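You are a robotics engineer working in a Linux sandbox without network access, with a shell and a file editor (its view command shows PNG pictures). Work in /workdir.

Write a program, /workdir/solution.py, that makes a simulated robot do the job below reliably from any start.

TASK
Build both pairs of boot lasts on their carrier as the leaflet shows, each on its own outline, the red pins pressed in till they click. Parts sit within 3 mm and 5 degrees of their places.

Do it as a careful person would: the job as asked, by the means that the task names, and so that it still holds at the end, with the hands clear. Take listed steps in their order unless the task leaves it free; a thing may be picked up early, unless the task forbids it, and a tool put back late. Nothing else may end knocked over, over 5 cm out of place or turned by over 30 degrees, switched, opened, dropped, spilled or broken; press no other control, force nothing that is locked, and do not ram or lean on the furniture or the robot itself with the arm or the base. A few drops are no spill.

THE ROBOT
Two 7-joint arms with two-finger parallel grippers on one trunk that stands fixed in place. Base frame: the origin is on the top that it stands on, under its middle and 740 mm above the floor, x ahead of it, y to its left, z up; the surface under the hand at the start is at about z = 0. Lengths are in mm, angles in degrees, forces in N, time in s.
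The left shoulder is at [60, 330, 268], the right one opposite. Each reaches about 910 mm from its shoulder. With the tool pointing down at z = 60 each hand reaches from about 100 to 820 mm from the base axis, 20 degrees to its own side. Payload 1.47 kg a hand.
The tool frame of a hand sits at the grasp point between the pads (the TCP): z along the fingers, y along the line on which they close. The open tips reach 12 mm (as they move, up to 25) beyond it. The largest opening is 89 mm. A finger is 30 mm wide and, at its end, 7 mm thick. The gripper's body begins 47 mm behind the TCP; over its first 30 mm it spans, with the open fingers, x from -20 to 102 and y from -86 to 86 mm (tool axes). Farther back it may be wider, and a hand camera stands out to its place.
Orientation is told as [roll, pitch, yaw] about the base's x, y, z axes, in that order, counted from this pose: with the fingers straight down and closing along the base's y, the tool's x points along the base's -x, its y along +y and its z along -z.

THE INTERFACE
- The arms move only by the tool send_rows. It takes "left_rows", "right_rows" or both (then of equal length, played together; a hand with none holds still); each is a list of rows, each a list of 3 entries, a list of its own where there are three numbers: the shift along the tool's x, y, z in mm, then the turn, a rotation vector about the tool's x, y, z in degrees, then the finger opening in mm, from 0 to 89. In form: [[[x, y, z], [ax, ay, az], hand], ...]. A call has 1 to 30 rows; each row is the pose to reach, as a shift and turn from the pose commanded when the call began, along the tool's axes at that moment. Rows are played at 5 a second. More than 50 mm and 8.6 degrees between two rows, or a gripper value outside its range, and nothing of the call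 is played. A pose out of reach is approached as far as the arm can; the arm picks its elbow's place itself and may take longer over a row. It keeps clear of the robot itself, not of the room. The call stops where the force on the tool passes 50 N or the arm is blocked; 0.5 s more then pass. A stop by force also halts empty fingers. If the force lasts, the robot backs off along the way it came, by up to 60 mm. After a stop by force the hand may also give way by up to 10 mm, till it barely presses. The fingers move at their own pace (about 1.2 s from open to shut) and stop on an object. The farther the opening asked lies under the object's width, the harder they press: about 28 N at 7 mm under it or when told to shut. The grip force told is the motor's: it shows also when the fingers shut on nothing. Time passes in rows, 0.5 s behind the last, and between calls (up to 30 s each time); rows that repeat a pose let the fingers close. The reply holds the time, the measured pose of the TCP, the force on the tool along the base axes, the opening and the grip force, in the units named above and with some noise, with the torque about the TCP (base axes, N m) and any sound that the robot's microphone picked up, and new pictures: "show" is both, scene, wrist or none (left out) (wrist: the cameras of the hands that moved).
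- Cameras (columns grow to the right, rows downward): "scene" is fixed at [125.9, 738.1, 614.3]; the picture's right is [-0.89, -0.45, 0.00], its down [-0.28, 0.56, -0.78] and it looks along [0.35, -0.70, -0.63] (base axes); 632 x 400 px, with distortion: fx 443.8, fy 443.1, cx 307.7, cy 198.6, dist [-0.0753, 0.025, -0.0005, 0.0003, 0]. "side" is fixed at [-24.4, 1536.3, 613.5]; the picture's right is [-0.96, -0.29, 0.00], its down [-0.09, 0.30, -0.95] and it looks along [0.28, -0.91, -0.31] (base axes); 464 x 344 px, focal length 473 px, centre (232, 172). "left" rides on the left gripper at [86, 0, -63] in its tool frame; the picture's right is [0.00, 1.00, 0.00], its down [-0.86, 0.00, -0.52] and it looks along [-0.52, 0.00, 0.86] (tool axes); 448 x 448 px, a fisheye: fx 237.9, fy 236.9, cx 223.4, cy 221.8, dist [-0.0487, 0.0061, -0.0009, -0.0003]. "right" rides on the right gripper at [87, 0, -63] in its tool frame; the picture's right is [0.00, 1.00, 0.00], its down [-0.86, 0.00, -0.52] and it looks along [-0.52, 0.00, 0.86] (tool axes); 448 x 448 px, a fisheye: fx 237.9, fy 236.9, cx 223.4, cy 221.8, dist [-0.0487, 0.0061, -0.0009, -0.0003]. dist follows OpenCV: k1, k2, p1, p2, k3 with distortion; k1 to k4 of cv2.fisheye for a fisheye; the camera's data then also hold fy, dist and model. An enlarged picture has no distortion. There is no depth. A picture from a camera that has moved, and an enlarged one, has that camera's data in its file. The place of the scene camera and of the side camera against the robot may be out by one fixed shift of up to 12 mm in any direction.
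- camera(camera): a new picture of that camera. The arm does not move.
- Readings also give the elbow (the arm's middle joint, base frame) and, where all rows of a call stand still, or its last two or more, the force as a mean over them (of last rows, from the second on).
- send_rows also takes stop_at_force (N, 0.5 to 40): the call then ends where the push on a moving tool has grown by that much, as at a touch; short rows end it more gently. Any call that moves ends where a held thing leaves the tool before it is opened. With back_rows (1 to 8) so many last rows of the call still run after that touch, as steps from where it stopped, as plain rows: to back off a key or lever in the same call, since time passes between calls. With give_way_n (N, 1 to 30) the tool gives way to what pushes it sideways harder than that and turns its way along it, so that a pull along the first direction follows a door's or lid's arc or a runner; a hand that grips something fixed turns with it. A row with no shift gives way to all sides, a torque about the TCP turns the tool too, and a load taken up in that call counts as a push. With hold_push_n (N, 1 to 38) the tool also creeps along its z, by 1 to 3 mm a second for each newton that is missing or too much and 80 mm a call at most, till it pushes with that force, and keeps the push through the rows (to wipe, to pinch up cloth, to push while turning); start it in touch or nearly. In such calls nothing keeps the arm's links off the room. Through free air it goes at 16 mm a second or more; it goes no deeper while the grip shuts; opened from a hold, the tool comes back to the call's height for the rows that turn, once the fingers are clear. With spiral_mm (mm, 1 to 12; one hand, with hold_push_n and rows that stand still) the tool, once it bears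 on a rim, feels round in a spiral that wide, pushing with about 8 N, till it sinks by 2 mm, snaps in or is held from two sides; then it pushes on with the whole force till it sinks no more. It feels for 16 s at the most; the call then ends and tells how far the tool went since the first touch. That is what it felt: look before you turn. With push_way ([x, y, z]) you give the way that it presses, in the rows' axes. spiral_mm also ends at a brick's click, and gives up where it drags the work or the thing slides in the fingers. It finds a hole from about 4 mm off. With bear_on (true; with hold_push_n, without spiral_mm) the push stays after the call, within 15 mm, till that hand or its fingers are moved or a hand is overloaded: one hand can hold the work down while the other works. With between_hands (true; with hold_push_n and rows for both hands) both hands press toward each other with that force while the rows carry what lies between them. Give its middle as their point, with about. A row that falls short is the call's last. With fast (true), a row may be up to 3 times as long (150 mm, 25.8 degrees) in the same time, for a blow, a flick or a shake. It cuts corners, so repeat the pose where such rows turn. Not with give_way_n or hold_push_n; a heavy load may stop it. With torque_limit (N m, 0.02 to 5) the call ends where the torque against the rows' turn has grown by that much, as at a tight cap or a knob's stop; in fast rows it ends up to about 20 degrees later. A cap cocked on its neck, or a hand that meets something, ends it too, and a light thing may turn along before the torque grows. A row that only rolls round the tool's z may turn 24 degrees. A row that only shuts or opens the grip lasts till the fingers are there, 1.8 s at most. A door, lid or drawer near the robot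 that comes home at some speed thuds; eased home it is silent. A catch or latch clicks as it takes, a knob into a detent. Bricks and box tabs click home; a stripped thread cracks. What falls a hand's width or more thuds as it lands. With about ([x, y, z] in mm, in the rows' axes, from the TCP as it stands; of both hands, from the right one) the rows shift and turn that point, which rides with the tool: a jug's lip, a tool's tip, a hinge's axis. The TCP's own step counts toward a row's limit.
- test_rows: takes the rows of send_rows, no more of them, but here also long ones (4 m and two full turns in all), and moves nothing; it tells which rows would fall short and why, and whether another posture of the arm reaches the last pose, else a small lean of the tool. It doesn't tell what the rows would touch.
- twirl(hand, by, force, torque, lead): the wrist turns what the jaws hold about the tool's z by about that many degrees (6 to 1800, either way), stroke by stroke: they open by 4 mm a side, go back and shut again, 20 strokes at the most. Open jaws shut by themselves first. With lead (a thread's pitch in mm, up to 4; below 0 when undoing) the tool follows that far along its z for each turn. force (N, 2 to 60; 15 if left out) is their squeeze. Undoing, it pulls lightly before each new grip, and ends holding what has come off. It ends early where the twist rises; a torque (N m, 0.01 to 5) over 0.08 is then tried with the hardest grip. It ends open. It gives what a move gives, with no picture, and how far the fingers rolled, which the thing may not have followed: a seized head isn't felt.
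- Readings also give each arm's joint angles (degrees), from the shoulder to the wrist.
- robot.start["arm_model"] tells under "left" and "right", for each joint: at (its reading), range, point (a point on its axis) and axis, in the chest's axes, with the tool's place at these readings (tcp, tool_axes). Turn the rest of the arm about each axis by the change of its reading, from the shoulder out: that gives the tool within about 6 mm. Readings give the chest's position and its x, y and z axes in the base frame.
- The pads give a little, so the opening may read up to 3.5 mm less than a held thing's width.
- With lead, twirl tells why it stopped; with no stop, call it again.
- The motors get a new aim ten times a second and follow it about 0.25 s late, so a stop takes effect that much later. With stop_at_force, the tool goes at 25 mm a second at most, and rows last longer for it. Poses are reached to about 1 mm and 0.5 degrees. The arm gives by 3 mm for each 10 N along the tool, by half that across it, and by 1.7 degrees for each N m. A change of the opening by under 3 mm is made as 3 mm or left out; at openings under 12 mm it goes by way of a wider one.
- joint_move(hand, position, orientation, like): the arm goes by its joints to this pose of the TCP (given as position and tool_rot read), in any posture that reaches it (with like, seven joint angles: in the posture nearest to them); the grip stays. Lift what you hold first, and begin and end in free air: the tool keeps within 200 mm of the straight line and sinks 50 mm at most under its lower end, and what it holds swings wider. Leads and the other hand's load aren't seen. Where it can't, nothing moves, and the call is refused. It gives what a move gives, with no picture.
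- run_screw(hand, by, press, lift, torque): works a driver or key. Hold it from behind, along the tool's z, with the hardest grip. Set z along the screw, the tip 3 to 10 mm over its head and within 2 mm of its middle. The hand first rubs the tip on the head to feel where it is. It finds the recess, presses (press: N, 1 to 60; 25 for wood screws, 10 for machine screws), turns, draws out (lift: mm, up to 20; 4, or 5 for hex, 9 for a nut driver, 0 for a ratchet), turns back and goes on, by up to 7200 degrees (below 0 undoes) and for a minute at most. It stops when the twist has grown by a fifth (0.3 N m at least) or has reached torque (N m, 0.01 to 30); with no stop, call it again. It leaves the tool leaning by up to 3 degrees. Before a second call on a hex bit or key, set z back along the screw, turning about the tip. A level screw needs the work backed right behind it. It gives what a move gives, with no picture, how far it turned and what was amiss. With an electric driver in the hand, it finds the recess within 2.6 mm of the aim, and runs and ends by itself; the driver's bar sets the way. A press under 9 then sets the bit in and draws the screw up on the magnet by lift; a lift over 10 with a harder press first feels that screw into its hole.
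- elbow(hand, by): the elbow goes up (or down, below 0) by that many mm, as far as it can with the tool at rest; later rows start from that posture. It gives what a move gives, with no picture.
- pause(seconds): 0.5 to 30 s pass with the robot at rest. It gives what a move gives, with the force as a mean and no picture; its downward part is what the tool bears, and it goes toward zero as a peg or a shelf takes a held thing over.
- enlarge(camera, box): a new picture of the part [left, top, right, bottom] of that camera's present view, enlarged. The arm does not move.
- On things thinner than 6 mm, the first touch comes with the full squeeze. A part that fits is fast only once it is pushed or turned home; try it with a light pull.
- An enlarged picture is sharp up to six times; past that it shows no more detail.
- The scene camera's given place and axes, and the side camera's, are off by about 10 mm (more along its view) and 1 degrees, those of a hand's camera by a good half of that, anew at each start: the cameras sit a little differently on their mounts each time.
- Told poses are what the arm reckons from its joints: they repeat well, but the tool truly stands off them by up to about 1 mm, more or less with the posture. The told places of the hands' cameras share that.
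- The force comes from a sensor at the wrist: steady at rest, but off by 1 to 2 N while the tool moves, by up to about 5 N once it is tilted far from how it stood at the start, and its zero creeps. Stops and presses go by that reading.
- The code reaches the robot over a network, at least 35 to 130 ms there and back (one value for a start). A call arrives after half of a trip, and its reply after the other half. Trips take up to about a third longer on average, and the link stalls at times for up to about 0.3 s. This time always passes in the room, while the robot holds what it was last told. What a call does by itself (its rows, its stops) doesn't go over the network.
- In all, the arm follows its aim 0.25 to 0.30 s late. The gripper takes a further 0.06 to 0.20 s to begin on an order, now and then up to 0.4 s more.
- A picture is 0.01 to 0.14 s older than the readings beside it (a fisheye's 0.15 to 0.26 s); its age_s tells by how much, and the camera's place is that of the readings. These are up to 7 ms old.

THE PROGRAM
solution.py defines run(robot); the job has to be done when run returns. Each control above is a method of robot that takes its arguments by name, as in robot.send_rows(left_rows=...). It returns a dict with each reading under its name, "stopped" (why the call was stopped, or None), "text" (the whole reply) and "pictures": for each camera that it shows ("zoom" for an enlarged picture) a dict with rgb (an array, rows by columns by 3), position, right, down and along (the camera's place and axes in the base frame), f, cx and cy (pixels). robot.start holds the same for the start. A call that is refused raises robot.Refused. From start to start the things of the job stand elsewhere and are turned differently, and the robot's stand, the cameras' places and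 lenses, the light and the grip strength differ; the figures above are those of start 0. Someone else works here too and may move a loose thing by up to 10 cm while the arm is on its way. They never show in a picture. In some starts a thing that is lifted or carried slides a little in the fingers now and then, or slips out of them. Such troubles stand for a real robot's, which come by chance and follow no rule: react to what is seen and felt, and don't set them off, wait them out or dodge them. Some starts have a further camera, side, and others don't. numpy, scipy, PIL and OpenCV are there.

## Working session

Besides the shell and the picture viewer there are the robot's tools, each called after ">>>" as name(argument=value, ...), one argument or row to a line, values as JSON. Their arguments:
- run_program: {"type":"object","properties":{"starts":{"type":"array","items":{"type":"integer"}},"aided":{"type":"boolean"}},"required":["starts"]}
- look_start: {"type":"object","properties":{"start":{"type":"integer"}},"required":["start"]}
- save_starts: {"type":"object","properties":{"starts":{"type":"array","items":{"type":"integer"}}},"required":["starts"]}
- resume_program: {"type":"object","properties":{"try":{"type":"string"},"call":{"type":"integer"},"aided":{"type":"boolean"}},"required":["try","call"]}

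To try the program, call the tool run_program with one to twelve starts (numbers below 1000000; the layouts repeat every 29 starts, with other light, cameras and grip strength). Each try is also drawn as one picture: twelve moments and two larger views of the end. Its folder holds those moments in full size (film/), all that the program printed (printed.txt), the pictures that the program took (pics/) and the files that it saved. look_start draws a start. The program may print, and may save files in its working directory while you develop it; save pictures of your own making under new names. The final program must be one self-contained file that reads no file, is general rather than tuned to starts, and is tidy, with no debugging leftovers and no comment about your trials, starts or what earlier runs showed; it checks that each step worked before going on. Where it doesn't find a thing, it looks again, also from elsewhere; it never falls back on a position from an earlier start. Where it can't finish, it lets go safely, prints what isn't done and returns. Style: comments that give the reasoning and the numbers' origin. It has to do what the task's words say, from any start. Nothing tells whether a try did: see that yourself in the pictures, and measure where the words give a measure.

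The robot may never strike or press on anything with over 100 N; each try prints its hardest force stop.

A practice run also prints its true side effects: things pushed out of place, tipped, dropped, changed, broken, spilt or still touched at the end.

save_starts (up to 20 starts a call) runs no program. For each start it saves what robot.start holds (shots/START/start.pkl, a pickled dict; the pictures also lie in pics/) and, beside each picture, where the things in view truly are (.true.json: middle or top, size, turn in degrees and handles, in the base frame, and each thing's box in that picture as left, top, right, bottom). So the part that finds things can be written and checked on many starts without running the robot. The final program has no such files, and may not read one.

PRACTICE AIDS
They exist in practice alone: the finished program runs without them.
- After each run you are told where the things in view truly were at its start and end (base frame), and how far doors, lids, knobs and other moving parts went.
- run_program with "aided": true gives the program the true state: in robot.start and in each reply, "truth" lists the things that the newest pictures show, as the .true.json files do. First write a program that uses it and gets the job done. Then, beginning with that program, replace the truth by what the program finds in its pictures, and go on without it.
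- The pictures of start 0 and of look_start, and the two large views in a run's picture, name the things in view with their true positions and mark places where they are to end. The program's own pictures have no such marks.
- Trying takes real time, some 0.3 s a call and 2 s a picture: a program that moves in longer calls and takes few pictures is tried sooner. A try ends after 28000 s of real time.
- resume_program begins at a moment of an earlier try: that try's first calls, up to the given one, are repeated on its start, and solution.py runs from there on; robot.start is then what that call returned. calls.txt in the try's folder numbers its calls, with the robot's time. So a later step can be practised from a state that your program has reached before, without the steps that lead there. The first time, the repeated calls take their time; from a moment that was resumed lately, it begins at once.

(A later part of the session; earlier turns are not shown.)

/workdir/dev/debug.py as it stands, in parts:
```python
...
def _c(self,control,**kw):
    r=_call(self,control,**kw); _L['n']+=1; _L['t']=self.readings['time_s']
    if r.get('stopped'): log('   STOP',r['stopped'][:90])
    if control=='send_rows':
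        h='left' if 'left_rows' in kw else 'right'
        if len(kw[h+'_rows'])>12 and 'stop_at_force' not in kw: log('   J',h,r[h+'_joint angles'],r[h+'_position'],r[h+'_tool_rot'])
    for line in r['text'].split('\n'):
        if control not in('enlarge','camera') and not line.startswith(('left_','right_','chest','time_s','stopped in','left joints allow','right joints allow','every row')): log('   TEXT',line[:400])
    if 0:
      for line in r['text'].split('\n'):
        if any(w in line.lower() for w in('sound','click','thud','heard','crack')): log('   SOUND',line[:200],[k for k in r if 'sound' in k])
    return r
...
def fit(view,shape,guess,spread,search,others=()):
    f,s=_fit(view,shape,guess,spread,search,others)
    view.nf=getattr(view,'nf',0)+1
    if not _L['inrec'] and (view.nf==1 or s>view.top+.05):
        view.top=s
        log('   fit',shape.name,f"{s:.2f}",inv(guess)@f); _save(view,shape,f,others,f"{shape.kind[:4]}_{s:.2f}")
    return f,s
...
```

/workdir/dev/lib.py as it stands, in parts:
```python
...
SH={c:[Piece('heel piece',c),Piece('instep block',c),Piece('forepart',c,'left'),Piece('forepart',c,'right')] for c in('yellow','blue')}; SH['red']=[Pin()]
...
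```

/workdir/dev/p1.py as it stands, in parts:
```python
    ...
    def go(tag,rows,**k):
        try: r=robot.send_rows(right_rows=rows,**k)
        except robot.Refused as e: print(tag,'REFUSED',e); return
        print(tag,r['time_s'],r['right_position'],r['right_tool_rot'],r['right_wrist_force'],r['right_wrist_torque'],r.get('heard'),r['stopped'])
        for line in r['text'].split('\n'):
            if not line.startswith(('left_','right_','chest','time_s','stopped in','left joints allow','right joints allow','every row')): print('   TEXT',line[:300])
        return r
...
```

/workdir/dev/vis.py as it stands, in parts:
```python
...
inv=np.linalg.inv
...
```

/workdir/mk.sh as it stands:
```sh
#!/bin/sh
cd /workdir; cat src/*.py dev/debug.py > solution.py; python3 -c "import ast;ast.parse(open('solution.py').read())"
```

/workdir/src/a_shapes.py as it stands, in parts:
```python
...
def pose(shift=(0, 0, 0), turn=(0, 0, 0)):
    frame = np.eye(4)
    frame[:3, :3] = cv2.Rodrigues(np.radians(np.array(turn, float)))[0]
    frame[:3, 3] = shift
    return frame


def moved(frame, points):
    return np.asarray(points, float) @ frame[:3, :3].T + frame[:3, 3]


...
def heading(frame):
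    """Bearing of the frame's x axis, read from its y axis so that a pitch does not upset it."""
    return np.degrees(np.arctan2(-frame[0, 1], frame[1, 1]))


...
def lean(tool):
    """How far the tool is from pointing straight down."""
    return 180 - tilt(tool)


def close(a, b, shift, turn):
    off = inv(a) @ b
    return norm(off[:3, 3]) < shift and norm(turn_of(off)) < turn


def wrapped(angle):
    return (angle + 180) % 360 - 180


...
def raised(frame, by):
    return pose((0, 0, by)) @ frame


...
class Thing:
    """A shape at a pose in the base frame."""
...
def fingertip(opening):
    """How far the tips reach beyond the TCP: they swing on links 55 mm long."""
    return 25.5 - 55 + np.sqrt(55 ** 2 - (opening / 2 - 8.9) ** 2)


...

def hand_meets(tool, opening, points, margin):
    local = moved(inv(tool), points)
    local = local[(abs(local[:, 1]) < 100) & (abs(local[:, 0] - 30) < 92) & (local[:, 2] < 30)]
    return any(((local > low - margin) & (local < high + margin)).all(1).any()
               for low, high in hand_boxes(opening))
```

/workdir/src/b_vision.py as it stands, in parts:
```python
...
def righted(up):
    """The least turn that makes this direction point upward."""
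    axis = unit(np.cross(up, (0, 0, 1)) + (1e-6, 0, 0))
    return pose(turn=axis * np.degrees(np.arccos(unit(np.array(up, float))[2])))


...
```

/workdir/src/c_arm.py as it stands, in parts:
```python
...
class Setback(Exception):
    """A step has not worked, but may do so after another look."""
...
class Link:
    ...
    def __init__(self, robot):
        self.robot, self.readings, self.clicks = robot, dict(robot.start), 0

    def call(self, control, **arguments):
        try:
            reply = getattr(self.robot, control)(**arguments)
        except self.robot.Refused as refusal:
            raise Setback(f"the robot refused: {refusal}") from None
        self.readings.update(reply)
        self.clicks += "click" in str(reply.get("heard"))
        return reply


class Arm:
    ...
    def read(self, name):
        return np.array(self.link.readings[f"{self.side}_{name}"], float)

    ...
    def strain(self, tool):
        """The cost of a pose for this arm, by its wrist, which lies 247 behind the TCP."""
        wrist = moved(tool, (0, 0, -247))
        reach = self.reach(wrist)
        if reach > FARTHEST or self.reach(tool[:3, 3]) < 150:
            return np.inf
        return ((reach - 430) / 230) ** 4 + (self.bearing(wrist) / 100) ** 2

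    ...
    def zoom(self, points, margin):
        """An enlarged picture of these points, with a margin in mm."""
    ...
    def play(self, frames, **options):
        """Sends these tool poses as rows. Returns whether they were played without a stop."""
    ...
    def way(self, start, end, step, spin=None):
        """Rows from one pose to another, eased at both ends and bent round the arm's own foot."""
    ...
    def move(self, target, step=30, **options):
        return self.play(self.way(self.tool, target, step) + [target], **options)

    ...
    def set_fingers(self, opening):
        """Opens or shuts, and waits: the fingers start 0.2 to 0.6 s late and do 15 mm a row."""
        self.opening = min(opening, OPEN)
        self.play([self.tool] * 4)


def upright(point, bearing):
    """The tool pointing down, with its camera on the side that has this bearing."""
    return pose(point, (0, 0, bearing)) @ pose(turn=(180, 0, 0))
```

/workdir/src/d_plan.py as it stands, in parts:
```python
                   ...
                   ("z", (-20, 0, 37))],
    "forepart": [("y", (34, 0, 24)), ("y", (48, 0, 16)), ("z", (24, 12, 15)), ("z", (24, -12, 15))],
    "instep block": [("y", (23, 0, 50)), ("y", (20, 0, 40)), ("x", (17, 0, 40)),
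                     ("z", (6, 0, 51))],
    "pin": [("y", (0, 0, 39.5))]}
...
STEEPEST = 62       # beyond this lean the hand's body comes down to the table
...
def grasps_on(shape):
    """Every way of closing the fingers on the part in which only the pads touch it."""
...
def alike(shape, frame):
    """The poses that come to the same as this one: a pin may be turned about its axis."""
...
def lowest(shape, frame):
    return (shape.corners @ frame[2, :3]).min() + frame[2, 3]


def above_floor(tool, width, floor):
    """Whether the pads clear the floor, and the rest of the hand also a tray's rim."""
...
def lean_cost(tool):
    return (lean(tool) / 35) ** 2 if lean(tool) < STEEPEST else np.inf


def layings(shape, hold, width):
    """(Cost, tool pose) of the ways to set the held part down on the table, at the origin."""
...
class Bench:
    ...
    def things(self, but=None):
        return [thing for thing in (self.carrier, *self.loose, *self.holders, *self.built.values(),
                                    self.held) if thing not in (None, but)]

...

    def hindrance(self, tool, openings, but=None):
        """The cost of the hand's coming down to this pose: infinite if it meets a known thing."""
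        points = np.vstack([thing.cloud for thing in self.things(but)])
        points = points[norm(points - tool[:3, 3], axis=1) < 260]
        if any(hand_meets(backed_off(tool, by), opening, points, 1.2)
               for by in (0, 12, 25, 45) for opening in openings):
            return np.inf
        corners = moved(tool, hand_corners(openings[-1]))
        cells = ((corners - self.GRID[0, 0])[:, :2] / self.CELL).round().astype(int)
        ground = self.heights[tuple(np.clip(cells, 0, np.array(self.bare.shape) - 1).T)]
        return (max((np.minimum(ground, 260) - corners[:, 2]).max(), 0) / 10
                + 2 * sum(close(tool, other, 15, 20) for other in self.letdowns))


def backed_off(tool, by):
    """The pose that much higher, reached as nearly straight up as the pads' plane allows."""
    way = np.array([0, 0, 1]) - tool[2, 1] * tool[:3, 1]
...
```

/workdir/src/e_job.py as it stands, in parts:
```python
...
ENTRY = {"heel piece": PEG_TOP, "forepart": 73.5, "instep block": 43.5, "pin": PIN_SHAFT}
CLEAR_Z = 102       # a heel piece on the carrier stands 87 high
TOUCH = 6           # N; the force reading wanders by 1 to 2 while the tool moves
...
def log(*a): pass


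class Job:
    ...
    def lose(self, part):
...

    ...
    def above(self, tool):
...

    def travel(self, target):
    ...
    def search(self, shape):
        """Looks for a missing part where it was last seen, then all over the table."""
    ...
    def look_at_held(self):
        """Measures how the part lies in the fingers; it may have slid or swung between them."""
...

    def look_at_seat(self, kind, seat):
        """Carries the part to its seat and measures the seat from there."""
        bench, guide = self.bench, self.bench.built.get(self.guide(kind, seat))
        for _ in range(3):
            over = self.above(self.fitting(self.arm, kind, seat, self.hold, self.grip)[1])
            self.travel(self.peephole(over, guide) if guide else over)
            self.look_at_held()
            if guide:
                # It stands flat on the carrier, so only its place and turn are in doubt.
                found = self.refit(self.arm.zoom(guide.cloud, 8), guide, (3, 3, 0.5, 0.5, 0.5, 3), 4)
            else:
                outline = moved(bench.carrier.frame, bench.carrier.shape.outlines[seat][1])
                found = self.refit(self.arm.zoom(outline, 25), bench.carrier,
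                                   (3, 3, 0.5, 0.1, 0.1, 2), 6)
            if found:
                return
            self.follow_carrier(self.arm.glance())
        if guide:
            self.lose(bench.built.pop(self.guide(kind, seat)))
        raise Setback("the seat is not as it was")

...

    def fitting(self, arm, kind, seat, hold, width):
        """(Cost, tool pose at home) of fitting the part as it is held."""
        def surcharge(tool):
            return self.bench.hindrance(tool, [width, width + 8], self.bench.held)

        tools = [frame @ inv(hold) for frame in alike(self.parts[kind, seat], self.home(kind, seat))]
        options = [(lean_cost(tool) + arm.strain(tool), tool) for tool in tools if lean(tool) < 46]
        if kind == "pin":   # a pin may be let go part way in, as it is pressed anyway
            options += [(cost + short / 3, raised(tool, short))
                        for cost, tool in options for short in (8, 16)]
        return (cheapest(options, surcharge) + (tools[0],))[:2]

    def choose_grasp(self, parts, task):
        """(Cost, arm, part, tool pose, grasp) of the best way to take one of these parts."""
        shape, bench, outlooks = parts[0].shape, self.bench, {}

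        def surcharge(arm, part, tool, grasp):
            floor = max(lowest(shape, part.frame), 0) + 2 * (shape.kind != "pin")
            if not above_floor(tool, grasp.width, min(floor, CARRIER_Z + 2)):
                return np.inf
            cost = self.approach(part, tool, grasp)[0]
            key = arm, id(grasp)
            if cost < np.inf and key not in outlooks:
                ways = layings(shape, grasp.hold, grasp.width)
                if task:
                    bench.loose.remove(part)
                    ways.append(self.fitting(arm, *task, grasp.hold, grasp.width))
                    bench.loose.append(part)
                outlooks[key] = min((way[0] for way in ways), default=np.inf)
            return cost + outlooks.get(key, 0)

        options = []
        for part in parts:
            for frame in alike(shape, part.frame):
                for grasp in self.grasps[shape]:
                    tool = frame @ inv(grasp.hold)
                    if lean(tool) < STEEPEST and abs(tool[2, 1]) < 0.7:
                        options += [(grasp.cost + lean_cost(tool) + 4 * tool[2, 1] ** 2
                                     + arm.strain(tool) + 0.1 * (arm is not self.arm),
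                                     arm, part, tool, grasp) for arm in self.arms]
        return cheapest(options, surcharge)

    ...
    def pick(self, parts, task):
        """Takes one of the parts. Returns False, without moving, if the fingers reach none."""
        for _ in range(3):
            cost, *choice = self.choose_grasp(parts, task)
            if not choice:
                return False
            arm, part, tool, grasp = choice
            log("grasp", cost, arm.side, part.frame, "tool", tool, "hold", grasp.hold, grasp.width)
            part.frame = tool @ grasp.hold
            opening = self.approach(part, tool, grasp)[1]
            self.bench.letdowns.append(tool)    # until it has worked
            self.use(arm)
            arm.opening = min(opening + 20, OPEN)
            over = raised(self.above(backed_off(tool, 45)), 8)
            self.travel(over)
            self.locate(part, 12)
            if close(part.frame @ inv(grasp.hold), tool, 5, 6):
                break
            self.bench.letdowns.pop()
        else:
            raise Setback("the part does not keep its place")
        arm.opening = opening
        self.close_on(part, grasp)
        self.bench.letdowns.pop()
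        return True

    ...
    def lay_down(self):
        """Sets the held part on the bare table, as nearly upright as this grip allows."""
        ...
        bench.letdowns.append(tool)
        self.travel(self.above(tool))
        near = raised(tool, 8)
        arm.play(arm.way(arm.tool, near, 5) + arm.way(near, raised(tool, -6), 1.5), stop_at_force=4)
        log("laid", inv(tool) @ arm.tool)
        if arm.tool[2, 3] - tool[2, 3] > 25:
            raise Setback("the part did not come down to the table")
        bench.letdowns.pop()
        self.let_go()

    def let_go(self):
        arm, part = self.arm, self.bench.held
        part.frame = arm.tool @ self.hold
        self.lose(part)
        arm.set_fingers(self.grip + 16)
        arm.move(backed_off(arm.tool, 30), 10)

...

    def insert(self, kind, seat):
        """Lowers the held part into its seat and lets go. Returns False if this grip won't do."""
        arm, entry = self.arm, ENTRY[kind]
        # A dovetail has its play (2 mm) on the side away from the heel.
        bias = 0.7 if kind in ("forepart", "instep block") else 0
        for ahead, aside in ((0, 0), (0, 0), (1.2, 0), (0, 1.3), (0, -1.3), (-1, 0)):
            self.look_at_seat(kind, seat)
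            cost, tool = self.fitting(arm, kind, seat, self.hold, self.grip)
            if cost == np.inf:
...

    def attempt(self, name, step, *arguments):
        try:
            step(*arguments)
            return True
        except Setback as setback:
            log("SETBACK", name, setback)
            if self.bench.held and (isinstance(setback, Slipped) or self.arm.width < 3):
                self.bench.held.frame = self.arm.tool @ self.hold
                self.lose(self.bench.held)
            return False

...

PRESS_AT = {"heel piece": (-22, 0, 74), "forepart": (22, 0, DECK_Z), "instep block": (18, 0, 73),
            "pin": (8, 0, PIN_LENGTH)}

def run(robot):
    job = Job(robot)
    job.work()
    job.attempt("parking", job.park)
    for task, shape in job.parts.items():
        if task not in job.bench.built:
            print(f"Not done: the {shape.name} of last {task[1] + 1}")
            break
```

View /tmp/m.png

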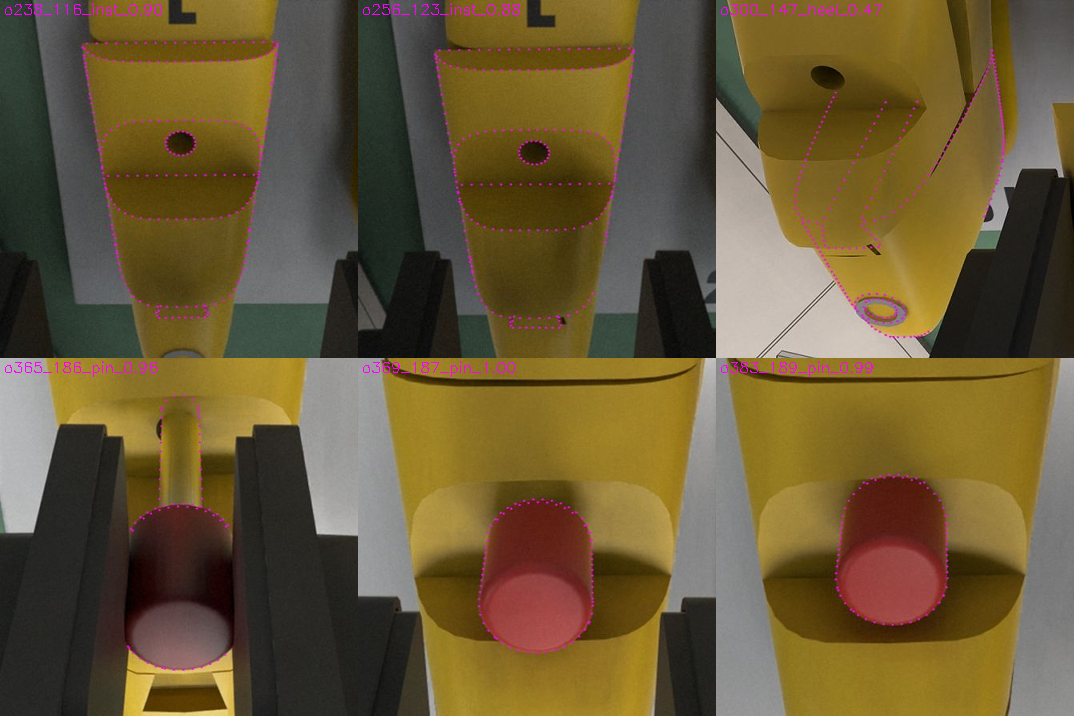

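```bash
cd /workdir && python3 - <<'E'
p='src/e_job.py'; s=open(p).read()
a=s.index("    def insert(self, kind, seat):"); b=s.index("    def attempt(self, name")
s=s[:a]+'''    def aim(self, kind, seat, height, ahead=0, aside=0):
        """The tool pose that puts the held part that far from its home."""
        home = self.home(kind, seat)
        if kind == "pin":       # it keeps its turn about its own axis
            spin = wrapped(heading(self.arm.tool @ self.hold) - heading(home))
            return home @ pose((ahead, aside, height), (0, 0, spin)) @ inv(self.hold)
        return home @ pose((ahead, aside, height)) @ inv(self.hold)

    def height_of(self, frame, kind, seat):
        """How far above its home a part stands."""
        centre = self.parts[kind, seat].centre
        return (moved(frame, centre) - moved(self.home(kind, seat), centre))[2]

    def enter(self, kind, seat):
        """Starts the held part on its peg or in its slot. Returns False if this grip won't do."""
        arm, entry, slack = self.arm, ENTRY[kind], SLACK[kind]
        for ahead, aside in ((0, 0), *FEELERS):
            cost, tool = self.fitting(arm, kind, seat, self.hold, self.grip, 0)
            if cost == np.inf:
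                return False
            self.look_at_seat(kind, seat, tool)
            arm.travel(self.aim(kind, seat, entry + 12, slack), arm.tool[2, 3])
            before = self.hold
            self.look_at_held()
            if not close(before, self.hold, 3, 4):
                continue
            top, inside = (self.aim(kind, seat, entry + height, slack + ahead, aside)
                           for height in (7, -7))
            free = arm.play(arm.way(arm.tool, top, 3) + arm.way(top, inside, 1.5) + [inside],
                            stop_at_force=TOUCH)
            self.look_at_held()     # caught on the rim, it may swing in the grip at little force
            log("in", inv(self.home(kind, seat)) @ arm.tool @ self.hold, arm.read("wrist_force"))
            if free and close(arm.tool, self.aim(kind, seat, entry - 7, slack), 3.5, 4):
                return True
            arm.move(raised(arm.tool, 25), 5)
        raise Setback("the part does not find its way in")

    def sink(self, kind, seat):
        """Slides the held part down till it rests, and lets go."""
        arm, slack = self.arm, SLACK[kind]
        # With a slanting grip the hand may not get that far, and a pin drops the rest of the way.
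        tool = self.fitting(arm, kind, seat, self.hold, self.grip, 0)[1]
        short = self.height_of(tool @ self.hold, kind, seat)
        # The instep block clears the forepart's step, 9 high, only while it bears on the heel.
        back = -1 if kind == "instep block" else slack
        for count, (ahead, aside) in enumerate(FEELERS):
            height = self.height_of(arm.tool @ self.hold, kind, seat)
            stations = [(height + 2 * bool(count), back + ahead, aside, 4),
                        (min(height, 16), back + ahead, aside, 4), (5, back + ahead, aside, 2),
                        (2, slack, 0, 1), (-8, slack, 0, 1.5)]
            frames = [arm.tool]
            for level, *offset, step in stations:
                level = max(level, short) if short > 1 else level
                frames += arm.way(frames[-1], self.aim(kind, seat, level, *offset), step)
            arm.play(frames[1:], stop_at_force=TOUCH + 1.5 * count)
            log("sunk", inv(self.home(kind, seat)) @ arm.tool @ self.hold, arm.read("wrist_force"))
            if self.height_of(arm.tool @ self.hold, kind, seat) < max(short, CATCH * (kind == "pin")) + 4:
                return self.let_go(8)
        raise Setback("the part does not go down")

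    def seated(self, kind, seat):
        """The part that stands in this seat, at whatever height, or None."""
        shape, home = self.parts[kind, seat], self.home(kind, seat)
        self.arm.opening = max(self.arm.opening, 50)
        self.travel(upright(np.r_[moved(home, PRESS_AT[kind])[:2], 150], heading(home)))
        view = self.arm.zoom(moved(raised(home, 5), shape.corners), 14)
        best, best_share = None, GOOD_FIT
        for height in range(0, int(ENTRY[kind]), 4):
            frame, share = fit(view, shape, raised(home, height), (2, 2, 4, 2.5, 2.5, 1.5), 4,
                               self.bench.things())
            if share > best_share and norm((frame - home)[:2] @ np.r_[shape.centre, 1]) < 5:
                best, best_share = Thing(shape, frame), share
        log("seated", best_share, best and inv(home) @ best.frame, self.link.snaps)
        return best

    def settle(self, kind, seat):
        """Checks that the part is home, pressing it if need be. Returns it if it is stuck."""
        bench = self.bench
        for presses in range(3):
            part = self.seated(kind, seat)
            if not part:
                return None
            height = self.height_of(part.frame, kind, seat)
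            pins = sum(thing.shape is part.shape for thing in bench.built.values())
            if height < 3 and (kind != "pin" or self.link.snaps > pins or presses):
                bench.built[kind, seat] = part
                self.last_seen.pop(part.shape, None)
                return None
            if presses == 2 or kind == "instep block" and 5 < height < 12:      # on the step
                return part
            self.press(kind, raised(self.home(kind, seat), height))

    def press(self, kind, frame):
        """Pushes on the part with the shut fingertips: a pin harder by steps till it snaps in."""
        arm, snaps = self.arm, self.link.snaps
        arm.set_fingers(0)
        touch = upright(moved(frame, PRESS_AT[kind]) + (0, 0, fingertip(0)), heading(frame))
        near = raised(touch, 4)
        arm.play(arm.way(arm.tool, near, 5) + arm.way(near, raised(touch, -8), 1), stop_at_force=3)
        # Under load the arm yields sideways too, which would cock the pin; so the tool gives way.
        for force in (8, 14, 20, 25, 30, 34, 38, 38) if kind == "pin" else (8, 16):
            arm.play([arm.tool] * 6, hold_push_n=force, give_way_n=1.5)
            log("pressed", force, inv(touch) @ arm.tool, arm.read("wrist_force"), self.link.snaps - snaps)
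            if self.link.snaps > snaps or not close(arm.tool, touch, 20, 8):
                break
        arm.play([arm.tool] * 6, hold_push_n=1, give_way_n=1.5)
        arm.move(raised(arm.tool, 30))

    def build(self, kind, seat):
        """One try at one seat; it may get no further than turning the part over."""
        bench, shape, stuck = self.bench, self.parts[kind, seat], None
        place = moved(self.home(kind, seat), shape.centre)
        if shape in self.last_seen and norm((self.last_seen[shape] - place)[:2]) < 30:
            stuck = self.settle(kind, seat)
            if (kind, seat) in bench.built:
                return
        if stuck:
            bench.loose.append(stuck)
            try:
                self.pick([stuck], (kind, seat))
            finally:
                if stuck is not bench.held:
                    self.lose(stuck)
        else:
            self.search(shape)
            self.pick([part for part in bench.loose if part.shape is shape], (kind, seat))
            if not self.enter(kind, seat):
                self.travel(self.above(self.arm.tool))
                self.look_at_held()
                return self.lay_down()
        self.sink(kind, seat)
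        self.settle(kind, seat)

'''+s[b:]
a=s.index("PRESS_AT = {"); b=s.index("def run(robot)")
s=s[:a]+s[b:]
s=s.replace('''CLEAR_Z = 102 ''','''CATCH = 7           # a pin rests this far above home till it is pressed
# A dovetail has its play (2 mm) on the side away from the heel, so it is aimed off by this.
SLACK = {"heel piece": 0, "forepart": 0.7, "instep block": 0.7, "pin": 0}
# Where the fingertips press; the 30 mm wide fingers must keep off the rising part behind.
PRESS_AT = {"heel piece": (-22, 0, 74), "forepart": (22, 0, DECK_Z), "instep block": (18, 0, 73),
            "pin": (9, 0, PIN_LENGTH)}
FEELERS = ((0, 0), (-1.2, 0), (1.2, 0), (0, 1.3), (0, -1.3))    # offsets to try, ahead and aside
CLEAR_Z = 102 ''')
s=s.replace('''    def look_at_seat(self, kind, seat):
        """Carries the part to its seat and measures the seat from there."""
        bench, guide = self.bench, self.bench.built.get(self.guide(kind, seat))
        for _ in range(3):
            over = self.above(self.fitting(self.arm, kind, seat, self.hold, self.grip)[1])
''','''    def look_at_seat(self, kind, seat, tool):
        """Carries the part toward that pose of the tool, and measures the seat from there."""
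        bench, guide = self.bench, self.bench.built.get(self.guide(kind, seat))
        on_carrier = inv(bench.carrier.frame) @ tool
        for _ in range(3):
            over = self.above(bench.carrier.frame @ on_carrier)
''')
s=s.replace('''    def fitting(self, arm, kind, seat, hold, width):
        """(Cost, tool pose at home) of fitting the part as it is held."""
        def surcharge(tool):
            return self.bench.hindrance(tool, [width, width + 8], self.bench.held)
''','''    def fitting(self, arm, kind, seat, hold, width, margin):
        """(Cost, tool pose at home) of fitting the part as it is held."""
        def surcharge(tool):
            return self.bench.hindrance(tool, [width, width + 8], self.bench.held, margin)
''')
s=s.replace("self.fitting(arm, *task, grasp.hold, grasp.width)","self.fitting(arm, *task, grasp.hold, grasp.width, 2)")
s=s.replace('''        """Takes one of the parts. Returns False, without moving, if the fingers reach none."""''','''        """Takes one of the parts."""''')
s=s.replace('''            if not choice:
                return False
            arm, part''','''            if not choice:
                raise Setback("the fingers cannot get at the part")
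            arm, part''')
s=s.replace('''        self.bench.letdowns.pop()
        return True
''','''        self.bench.letdowns.pop()
''')
s=s.replace('''                                     + arm.strain(tool) + 0.1 * (arm is not self.arm),''','''                                     + arm.strain(tool) + 0.1 * (arm is not self.arm) + wait,''')
s=s.replace('''        for part in parts:
            for frame in alike(shape, part.frame):''','''        for part in parts:
            # What has fallen on the carrier goes first, as it may be in the way.
            wait = 0 if bench.on_carrier(part.centre, 10) else 50
            for frame in alike(shape, part.frame):''')
s=s.replace('''        self.let_go()

    def let_go(self):''','''        self.let_go(16)

    def let_go(self, by):''').replace("arm.set_fingers(self.grip + 16)","arm.set_fingers(self.grip + by)").replace("arm.move(backed_off(arm.tool, 30), 10)","arm.move(backed_off(arm.tool, 45), 20)")
open(p,'w').write(s)
p='src/c_arm.py'; s=open(p).read()
s=s.replace("self.clicks = robot","self.snaps = robot").replace('''self.clicks += "click" in str(reply.get("heard"))''','''self.snaps += any(sound in str(reply.get("heard")) for sound in ("snap", "click"))''')
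open(p,'w').write(s)
p='src/d_plan.py'; s=open(p).read()
s=s.replace("def hindrance(self, tool, openings, but=None):","def hindrance(self, tool, openings, but, margin=1.2):").replace("opening, points, 1.2)","opening, points, margin)")
s=s.replace('''    "forepart": [("y", (34, 0, 24)), ("y", (48, 0, 16)), ("z", (24, 12, 15)), ("z", (24, -12, 15))],
    "instep block": [("y", (23, 0, 50)), ("y", (20, 0, 40)), ("x", (17, 0, 40)),
                     ("z", (6, 0, 51))],''','''    "forepart": [("y", (34, 0, 24)), ("y", (48, 0, 16)), ("z", (24, 12, 15)), ("z", (24, -12, 15)),
                 ("y", (48, 0, 8)), ("y", (22, 0, 8))],
    "instep block": [("y", (23, 0, 50)), ("y", (20, 0, 40)), ("y", (16, 0, 35)), ("x", (17, 0, 40)),
                     ("z", (6, 0, 51))],''')
open(p,'w').write(s)
p='dev/debug.py'; s=open(p).read()
s=s.replace("'every row')","'every row','stops so far')")
open(p,'w').write(s)
E
./mk.sh; grep -h -B3 -A1 "left the tool" runs/01[0-5]*/log.txt | cut -c1-150
cat > dev/t6.py <<'E'
from lib import *
for sh in SH['yellow'][:3]+SH['blue'][:3]+SH['red']:
    G=grasps_on(sh)
    for up in RESTS[sh.kind]:
        f=righted(up)@pose(-sh.centre); f=raised(f,5-lowest(sh,f))
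        best=(np.inf,)
        for fr in alike(sh,f):
          for g in G:
            t=fr@inv(g.hold)
            if lean(t)<STEEPEST and abs(t[2,1])<.7 and above_floor(t,g.width,5+2*(sh.kind!='pin')):
                c=g.cost+lean_cost(t)+4*t[2,1]**2
                if c>best[0]: continue
                w=[(a,lean(b),(b@g.hold)[2,:3]) for a,b in layings(sh,g.hold,g.width)]
                if lean(inv(g.hold))<46: w.append((lean_cost(inv(g.hold)),lean(inv(g.hold)),'direct'))
                for a,l,u in w:
                    if c+a<best[0]: best=(round(c+a,1),round(lean(t)),round(l),u,round(g.width))
        print(sh.name,up,best)
E
cd dev; python3 t6.py
```

```text
 54   63.9 ===== 0 yellow heel piece
 57   79.8    fit yellow heel piece 0.99 [ 0.   1.1 -1.4]r[ 0.1 -0.3 -0.1]
 59   86.3 gripped 38.93 39.20 27.4
 60   88.1    STOP stopped in row 6 (left hand): the held thing left the tool; the commanded pose is now the measured one
 60   88.1 Traceback (most recent call last):
--
 76  116.9 straight [  8.2 -21.7   0.  120.5   0.   61.2  28.5] [ 21.2   1.7 -12.9 121.5   0.2  56.8   9.8]
 78  118.6    fit yellow heel piece 1.00 [-0.3  0.8 -0.8]r[-0.   0.1  0.1]
 80  125.2 gripped 38.93 39.20 26.9
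 81  129.1    STOP stopped in row 18 (right hand): the held thing left the tool; the commanded pose is now th
 81  129.1    J right [39.1, 3.1, 9.3, 129.1, -0.7, 47.7, 42.5] [359.3, 6.7, 138.5] [-0.1, 0.1, -173.6]
--
139  223.8    fit yellow left forepart 0.97 [-1.6 -0.5  0.1]r[0.6 0.2 0.6]
141  229.7    fit yellow left forepart 0.94 [-0.1 -0.4 -0.5]r[-0.5 -0.   0.1]
142  232.0 gripped 51.37 51.50
143  233.6    STOP stopped in row 6 (left hand): the held thing left the tool; the commanded pose is now the 
143  233.6    J left [57.7, 30.7, 19.2, 93.6, -11.7, 58.4, 74.9] [230.1, -236.9, 128.2] [-0.7, 0.0, 174.2]
--
187  323.2    fit blue left forepart 0.97 [-0.6 -1.6 -0.6]r[ 0.7  0.2 -0.1]
189  329.2    fit blue left forepart 0.79 [ 0.2  0.5 -0.3]r[-0.8 -0.   0.3]
190  331.3 gripped 54.66 55.20
191  333.5    STOP stopped in row 8 (right hand): the held thing left the tool; the commanded pose is now the
191  333.5    J right [5.1, -41.0, -6.8, 165.6, -1.4, 73.0, 9.8] [230.4, -325.1, 133.9] [-0.3, -18.1, 171.6]
--
288  517.3    fit blue instep block 0.97 [0.5 0.5 0.3]r[-0.   0.1  0.1]
290  523.4    fit blue instep block 0.89 [ 0.4 -0.4 -0. ]r[-0.2 -0.   0.1]
291  525.5 gripped 48.10 47.20
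292  527.1    STOP stopped in row 6 (left hand): the held thing left the tool; the commanded pose is now the 
292  527.1    J left [3.3, -8.4, -1.5, 144.4, -0.5, 44.1, -4.7] [438.5, 318.3, 126.2] [-0.2, -0.1, 173.0]
yellow heel piece (0, 0, 1) (np.float64(0.0), 0, 0, 'direct', 39)
yellow heel piece (0.09, 0.99, -0.08) (np.float64(11.8), 28, 61, array([-0.  ,  0.12,  0.99]), 54)
yellow heel piece (0.09, -0.99, -0.08) (np.float64(11.8), 28, 61, array([-0.  , -0.12,  0.99]), 54)
yellow heel piece (-1, 0, 0) (np.float64(4.8), 45, 45, 'direct', 37)
yellow heel piece (1, 0, 0) (np.float64(3.5), 45, 45, 'direct', 38)
yellow heel piece (0, 0, -1) (np.float64(27.5), 38, 53, array([1., 0., 0.]), 39)
yellow instep block (0, 0, 1) (np.float64(0.3), 0, 0, 'direct', 41)
yellow instep block (-0.66, 0, -0.75) (np.float64(12.8), 34, 60, array([-0.71,  0.  ,  0.71]), 44)
yellow instep block (0.07, 0.97, -0.2) (np.float64(6.6), 57, 45, 'direct', 51)
yellow instep block (0.07, -0.97, -0.2) (np.float64(6.6), 57, 45, 'direct', 51)
yellow instep block (1, 0, 0) (np.float64(3.5), 45, 45, 'direct', 43)
yellow instep block (0.85, 0.5, 0) (np.float64(12.1), 34, 50, array([0.42, 0.  , 0.91]), 46)
yellow instep block (0.85, -0.5, 0) (np.float64(12.1), 34, 50, array([0.42, 0.  , 0.91]), 46)
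yellow left forepart (0, 0, 1) (np.float64(0.0), 0, 0, 'direct', 51)
yellow left forepart (0, 0.95, -0.3) (np.float64(11.2), 18, 53, array([0. , 0.6, 0.8]), 39)
yellow left forepart (0, -0.95, -0.3) (np.float64(13.6), 48, 51, array([-0.88,  0.  ,  0.47]), 39)
yellow left forepart (-0.2, 0, -0.98) (np.float64(14.8), 56, 51, array([-0.88,  0.  ,  0.47]), 50)
yellow left forepart (0.17, 0, -0.99) (np.float64(42.3), 2, 2, array([ 0.17,  0.  , -0.99]), 52)
blue heel piece (0, 0, 1) (np.float64(0.0), 0, 0, 'direct', 42)
blue heel piece (0.09, 0.99, -0.08) (np.float64(5.2), 50, 45, 'direct', 60)
blue heel piece (0.09, -0.99, -0.08) (np.float64(5.2), 50, 45, 'direct', 60)
blue heel piece (-1, 0, 0) (np.float64(4.8), 45, 45, 'direct', 39)
blue heel piece (1, 0, 0) (np.float64(3.5), 45, 45, 'direct', 41)
blue heel piece (0, 0, -1) (np.float64(27.5), 38, 53, array([1., 0., 0.]), 42)
blue instep block (0, 0, 1) (np.float64(0.0), 0, 0, 'direct', 48)
blue instep block (-0.66, 0, -0.75) (np.float64(12.8), 34, 60, array([-0.71,  0.  ,  0.71]), 48)
blue instep block (0.07, 0.97, -0.2) (np.float64(6.6), 57, 45, 'direct', 51)
blue instep block (0.07, -0.97, -0.2) (np.float64(6.6), 57, 45, 'direct', 51)
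blue instep block (1, 0, 0) (np.float64(3.5), 45, 45, 'direct', 47)
blue instep block (0.85, 0.5, 0) (np.float64(12.1), 34, 50, array([0.42, 0.  , 0.91]), 49)
blue instep block (0.85, -0.5, 0) (np.float64(12.1), 34, 50, array([0.42, 0.  , 0.91]), 49)
blue left forepart (0, 0, 1) (np.float64(0.0), 0, 0, 'direct', 55)
blue left forepart (0, 0.95, -0.3) (np.float64(10.9), 18, 53, array([0. , 0.6, 0.8]), 30)
blue left forepart (0, -0.95, -0.3) (np.float64(13.6), 41, 58, array([-0.88,  0.  ,  0.47]), 39)
blue left forepart (-0.2, 0, -0.98) (np.float64(13.4), 56, 51, array([-0.88,  0.  ,  0.47]), 55)
blue left forepart (0.17, 0, -0.99) (np.float64(42.3), 2, 2, array([ 0.17,  0.  , -0.99]), 55)
red pin (0, 0, 1) (np.float64(0.0), 0, 0, 'direct', 14)
red pin (0.99, 0, 0.13) (np.float64(3.5), 38, 45, 'direct', 14)
red pin (0, 0, -1) (np.float64(42.0), 0, 0, array([ 0.,  0., -1.]), 14)
```

>>> run_program(
  starts=[0,5],
)

```text
start 0: the program ran to its end; ended at 866 s after 442 calls; force stops 0; side effects: none; picture: runs/018_start0/film.png
truly, at the start (base frame, mm): last carrier middle [395.0, 71.0, 14.0], turned 160.0 degrees; yellow heel piece middle [580.0, 361.0, 42.0], turned -5.0 degrees; yellow left forepart middle [268.0, -157.0, 25.0], turned -10.0 degrees; yellow instep block middle [466.0, 272.0, 27.0], turned -5.0 degrees; yellow heel piece middle [490.0, -206.0, 42.0], turned -15.0 degrees; yellow right forepart middle [355.0, 395.0, 25.0], turned -10.0 degrees; yellow instep block middle [367.0, -288.0, 27.0], turned -15.0 degrees; blue heel piece middle [563.0, 258.0, 42.0], turned -7.0 degrees; blue left forepart middle [252.0, -264.0, 26.0], turned -12.0 degrees; blue instep block middle [480.0, 377.0, 27.0], turned -7.0 degrees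; blue heel piece middle [463.0, -308.0, 42.0], turned -16.0 degrees; blue right forepart middle [348.0, 289.0, 26.0], turned -11.0 degrees; blue instep block middle [391.0, -185.0, 27.0], turned -16.0 degrees; red lock pin middle [432.0, 330.0, 28.0], turned 82.0 degrees; red lock pin middle [522.0, 319.0, 28.0], turned 82.0 degrees; red lock pin middle [339.0, -227.0, 28.0], turned 77.0 degrees
truly, at the end (base frame, mm): last carrier middle [395.0, 71.0, 14.0], turned 160.0 degrees; yellow heel piece middle [522.0, 71.0, 49.0], turned -110.0 degrees; yellow left forepart middle [496.0, 5.0, 32.0], turned -110.0 degrees; yellow instep block middle [507.0, 28.0, 64.0], turned -110.0 degrees; yellow heel piece middle [447.0, 98.0, 49.0], turned -110.0 degrees; yellow right forepart middle [425.0, 31.0, 32.0], turned -109.0 degrees; yellow instep block middle [432.0, 56.0, 64.0], turned -109.0 degrees; blue heel piece middle [373.0, 128.0, 49.0], turned -110.0 degrees; blue left forepart middle [343.0, 54.0, 34.0], turned -110.0 degrees; blue instep block middle [356.0, 84.0, 64.0], turned -111.0 degrees; blue heel piece middle [298.0, 156.0, 49.0], turned -111.0 degrees; blue right forepart middle [272.0, 80.0, 34.0], turned -110.0 degrees; blue instep block middle [281.0, 111.0, 64.0], turned -110.0 degrees; red lock pin middle [353.0, 76.0, 52.0], turned -28.0 degrees; red lock pin middle [429.0, 48.0, 52.0], turned -176.0 degrees; red lock pin middle [278.0, 103.0, 52.0], turned -33.0 degrees
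real 1003 calls 442 sim 865.7

start 5: the program ran to its end; ended at 775 s after 409 calls; force stops 0; side effects: none; picture: runs/018_start5/film.png
truly, at the start (base frame, mm): last carrier middle [395.0, -18.0, 14.0], turned -83.0 degrees; yellow heel piece middle [452.0, 316.0, 42.0], turned 10.0 degrees; yellow left forepart middle [287.0, -269.0, 25.0], turned 4.0 degrees; yellow instep block middle [364.0, 201.0, 27.0], turned 10.0 degrees; yellow heel piece middle [514.0, -262.0, 42.0], turned -1.0 degrees; yellow right forepart middle [226.0, 292.0, 25.0], turned 5.0 degrees; yellow instep block middle [415.0, -372.0, 27.0], turned -1.0 degrees; blue heel piece middle [461.0, 213.0, 42.0], turned 8.0 degrees; blue left forepart middle [297.0, -376.0, 26.0], turned 2.0 degrees; blue instep block middle [351.0, 307.0, 27.0], turned 8.0 degrees; blue heel piece middle [513.0, -367.0, 42.0], turned -2.0 degrees; blue right forepart middle [246.0, 188.0, 26.0], turned 4.0 degrees; blue instep block middle [414.0, -266.0, 27.0], turned -2.0 degrees; red lock pin middle [317.0, 249.0, 28.0], turned 97.0 degrees; red lock pin middle [406.0, 260.0, 28.0], turned 97.0 degrees; red lock pin middle [373.0, -320.0, 28.0], turned 91.0 degrees
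truly, at the end (base frame, mm): last carrier middle [395.0, -18.0, 14.0], turned -83.0 degrees; yellow heel piece middle [338.0, 96.0, 49.0], turned 7.0 degrees; yellow left forepart middle [408.0, 103.0, 32.0], turned 7.0 degrees; yellow instep block middle [382.0, 101.0, 64.0], turned 7.0 degrees; yellow heel piece middle [348.0, 16.0, 49.0], turned 9.0 degrees; yellow right forepart middle [418.0, 27.0, 32.0], turned 7.0 degrees; yellow instep block middle [393.0, 23.0, 64.0], turned 8.0 degrees; blue heel piece middle [364.0, -143.0, 49.0], turned 7.0 degrees; blue left forepart middle [433.0, -56.0, 34.0], turned 7.0 degrees; blue instep block middle [411.0, -137.0, 64.0], turned 7.0 degrees; blue heel piece middle [354.0, -63.0, 49.0], turned 6.0 degrees; blue right forepart middle [444.0, -131.0, 34.0], turned 7.0 degrees; blue instep block middle [401.0, -58.0, 64.0], turned 7.0 degrees; red lock pin middle [420.0, -136.0, 52.0], turned 102.0 degrees; red lock pin middle [391.0, 102.0, 52.0], turned 75.0 degrees; red lock pin middle [409.0, -57.0, 52.0], turned 97.0 degrees
real 938 calls 409 sim 774.5
```

```bash
cd /workdir && cat > sm.sh <<'E'
#!/bin/sh
# short summary of runs
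for d in "$@"; do echo "== $d"; grep "SETBACK\| lay \|Traceback\|Error\|passed its limit\|blocked\|nudge\|=====.* [2-9]$\|=====.* 1[0-9]$" $d/log.txt | cut -c1-150; echo "snaps $(grep -c 'heard: .*snap' $d/log.txt) in $(grep -c ' in \[' $d/log.txt) sunk $(grep -c ' sunk ' $d/log.txt)"; done
E
chmod +x sm.sh; ./sm.sh runs/018*; grep -h "sunk\|seated\|pressed" runs/018_start0/log.txt | cut -c1-110; grep -h "pressed" runs/018_start5/log.txt | cut -c1-110; grep -h TEXT runs/018*/log.txt | cut -c12-200 | sort | uniq -c
```

```text
== runs/018_start0
207  393.6 SETBACK blue right forepart the part slipped out of the fingers
207  393.6 ===== ('forepart', 3) blue right forepart 2
218  411.4 SETBACK blue right forepart the part slipped out of the fingers
218  411.4 ===== ('forepart', 3) blue right forepart 3
snaps 4 in 16 sunk 16
== runs/018_start5
snaps 4 in 17 sunk 16
 78  128.2 sunk [-0.2 -0.7  0.4]r[-0.1  0.3  0.2] [-0.6  0.3  0.5]
 82  133.4 seated 0.99 [-0.5 -0.8  0.4]r[-0.1 -0.1  0.2] 0
 98  168.0 sunk [-0.3  0.2  0. ]r[0.1 0.1 0. ] [-0.3 -0.6  0.3]
102  174.1 seated 1.00 [-0.4  0.1 -0.1]r[-0.  -0.1 -0. ] 0
119  210.8 sunk [ 0.5 -0.2  0.3]r[0.1 0.  0. ] [-0.1  0.5  0.6]
123  215.9 seated 0.91 [ 0.4 -0.6 -0.1]r[-0.1 -0.2 -0.1] 0
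140  252.2 sunk [-0.2  0.2 -0.2]r[ 0.  -0.1 -0. ] [-0.4 -0.5  0.2]
144  257.4 seated 0.97 [-0.  -0.  -0.3]r[-0.  -0.2 -0. ] 0
158  290.8 sunk [ 0.9  0.3 -0.3]r[-0.1  0.2 -0.1] [ 0.  -0.5  0.1]
162  296.6 seated 0.98 [ 1.1  1.1 -0.4]r[ 0.9 -0.2 -0.4] 0
177  332.3 sunk [ 1.3  0.9 -0.4]r[-0.1 -0.  -0.2] [ 0.2 -0.1  0.3]
181  337.6 seated 0.69 [ 2.7 -0.8  0.6]r[-4.8 -1.6  0.1] 0
195  370.8 sunk [ 0.5  0.1 -0.1]r[-0.2  0.4 -0.3] [ 0.  -0.2  0.4]
201  378.9 seated 0.94 [0.4 0.8 1.6]r[ 1.3  2.1 -0.3] 0
237  447.7 sunk [ 0.5 -0.1 -0.9]r[ 0.2 -0.  -0. ] [ 0.  -0.2  0.5]
241  453.5 seated 0.87 [ 1.4 -0.6  0.5]r[-1.5 -0.3 -0.2] 0
254  485.2 sunk [ 0.9  0.3 -0.7]r[ 0.2  0.  -0.2] [0.  0.3 0.8]
258  490.0 seated 0.93 [ 0.9  0.5 -0.1]r[ 0.3  0.1 -0.4] 0
274  527.0 sunk [-0.6 -0.3 -0.7]r[0.1 0.4 0.2] [ 0.1 -0.2  0.4]
278  531.6 seated 0.93 [-0.5 -0.2 -0.7]r[0.  0.  0.3] 0
292  566.2 sunk [-0.3 -0.2 -0.5]r[-0.1 -0.2  0.1] [-0.4  0.   1.1]
296  570.9 seated 0.86 [-0.4  0.1 -0.1]r[ 0.3  0.1 -0.3] 0
315  624.7 sunk [ 0.4 -0.1 -0.5]r[0.1 0.1 0.2] [-0.2 -0.2  0.7]
319  629.5 seated 0.93 [ 0.4 -0.2 -0.3]r[0.1 0.3 0.2] 0
339  665.3 sunk [-0.8  0.   6. ]r[0.2 0.2 1.5] [ 0.1 -0.1  0. ]
343  669.9 seated 1.00 [-1.6  0.   6.8]r[0.1 1.8 0.1] 0
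346  678.4 pressed 8 [-1.6 -1.   1.7]r[ 0.  -0.2  0.1] [-0.2 -1.2  7.4] 0
347  680.2 pressed 14 [-2.3 -1.8  2.3]r[ 0.1 -0.5  0. ] [-1.2 -1.6 14.2] 0
348  682.0 pressed 20 [-1.2 -1.3  7.3]r[ 0.1 -0.5  0. ] [-1.9 -2.4 14.5] 1
352  686.7 seated 1.00 [-1.6  0.5 -1.8]r[ 1.1 -0.2  0. ] 1
367  724.6 sunk [ 0.2 -0.2  8.5]r[-0.2 -0.2  1.2] [ 0.1  0.  -1.2]
373  732.4 seated 1.00 [-0.8  0.   9.4]r[0.  1.9 0.1] 1
376  741.3 pressed 8 [ 0.5 -1.2  3.3]r[ 0.5  0.1 -0.1] [-0.2 -0.2  7.6] 0
377  743.1 pressed 14 [ 1.3 -2.7  4.3]r[ 0.5 -0.5  0. ] [-2.2  0.  15. ] 0
378  744.9 pressed 20 [ 1.6 -1.5  7.8]r[-0.1 -1.   0.1] [-1.  -1.  14.6] 0
379  746.7 pressed 25 [ 1.9 -2.  10.2]r[ 0.  -1.7  0.1] [-1.2 -1.3 23.7] 1
383  751.1 seated 0.99 [ 0.8 -0.4  1.3]r[0.7 0.1 0. ] 2
396  778.7 sunk [-0.1  0.1  6.5]r[-0.1  0.1  1.5] [ 0.6 -0.3  0.6]
400  783.3 seated 1.00 [-0.7 -0.3  7.5]r[-0.7  1.6  0.1] 2
403  792.0 pressed 8 [ 1.2 -1.3  2. ]r[ 0.3  0.  -0.1] [-0.3  0.7  7.6] 0
404  793.8 pressed 14 [ 1.2 -1.3  3.1]r[-0.1 -0.5 -0.2] [-1.7  0.3 14.3] 0
405  795.6 pressed 20 [ 1.5 -0.2  8. ]r[-0.3 -1.1 -0.3] [-1.3 -0.2 17. ] 1
409  800.0 seated 0.99 [-0.9 -0.4  1.7]r[1.4 1.2 0.1] 3
425  833.3 sunk [-0.8  0.1  9.3]r[-0.1  0.1  1.6] [-0.3  0.3  0. ]
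431  842.2 seated 1.00 [-1.2  0.1  9.6]r[0.1 1.1 0.1] 3
434  850.9 pressed 8 [-2.1 -0.2  3.2]r[-0.3 -0.4 -0.2] [-0.3 -1.1  6.9] 0
435  852.6 pressed 14 [-1.9 -0.   4.5]r[-0.2 -0.7 -0.1] [-0.5 -2.4 14.2] 0
436  854.5 pressed 20 [-1.7 -0.2  5.4]r[-0.2 -1.  -0.1] [-1.3 -3.5 20.6] 0
437  856.3 pressed 25 [ 0.3  0.  10. ]r[-0.2 -1.3 -0.2] [-1.6 -3.  24. ] 1
441  860.7 seated 1.00 [ 0.8 -0.3  0.5]r[-0.1  1.7  0.1] 4
313  597.0 pressed 8 [1.  1.1 3.6]r[0.1 0.2 0.3] [-0.7  0.6  7.3] 0
314  598.8 pressed 14 [1.6 1.9 4.9]r[ 0.  -0.7  0.3] [-1.1  1.  12.4] 0
315  600.6 pressed 20 [2.2 1.6 6. ]r[ 0.3 -1.6  0.2] [-1.   1.6 19.3] 0
316  602.6 pressed 25 [ 2.4  0.8 10.8]r[ 0.8 -2.6  0.4] [ 1.2  1.1 18.4] 1
341  652.7 pressed 8 [ 0.2 -0.9  2. ]r[ 0.1  0.1 -0. ] [-0.6 -0.2  8.1] 0
342  654.5 pressed 14 [ 0.7 -1.1  3.3]r[-0.2 -0.6 -0. ] [-1.2 -0.7 12.2] 0
343  656.4 pressed 20 [ 1.1 -0.9  7.9]r[-0.2 -1.4 -0.2] [-0.6 -0.3 18.7] 1
367  698.8 pressed 8 [ 2.3 -0.6  3.5]r[ 0.2 -0.2  0.3] [-0.5 -0.1  7.3] 0
368  700.7 pressed 14 [ 3.4 -1.4  5.2]r[-0.1 -0.7  0.3] [-0.4  0.2 13.8] 0
369  702.5 pressed 20 [ 3.  -0.7  9.7]r[ 0.  -1.4  0.2] [-0.3 -0.7 17.8] 1
402  761.0 pressed 8 [0.5 1.  3.5]r[-0.1 -0.2  0.1] [-0.6  0.5  7.3] 0
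403  762.9 pressed 14 [1.5 3.1 4.8]r[ 0.  -0.7  0.1] [-0.4  1.3 13.2] 0
404  764.7 pressed 20 [1.5 1.4 9.7]r[ 0.2 -1.1  0.1] [-0.6  1.8 14.9] 1
      8    TEXT heard: snap
```

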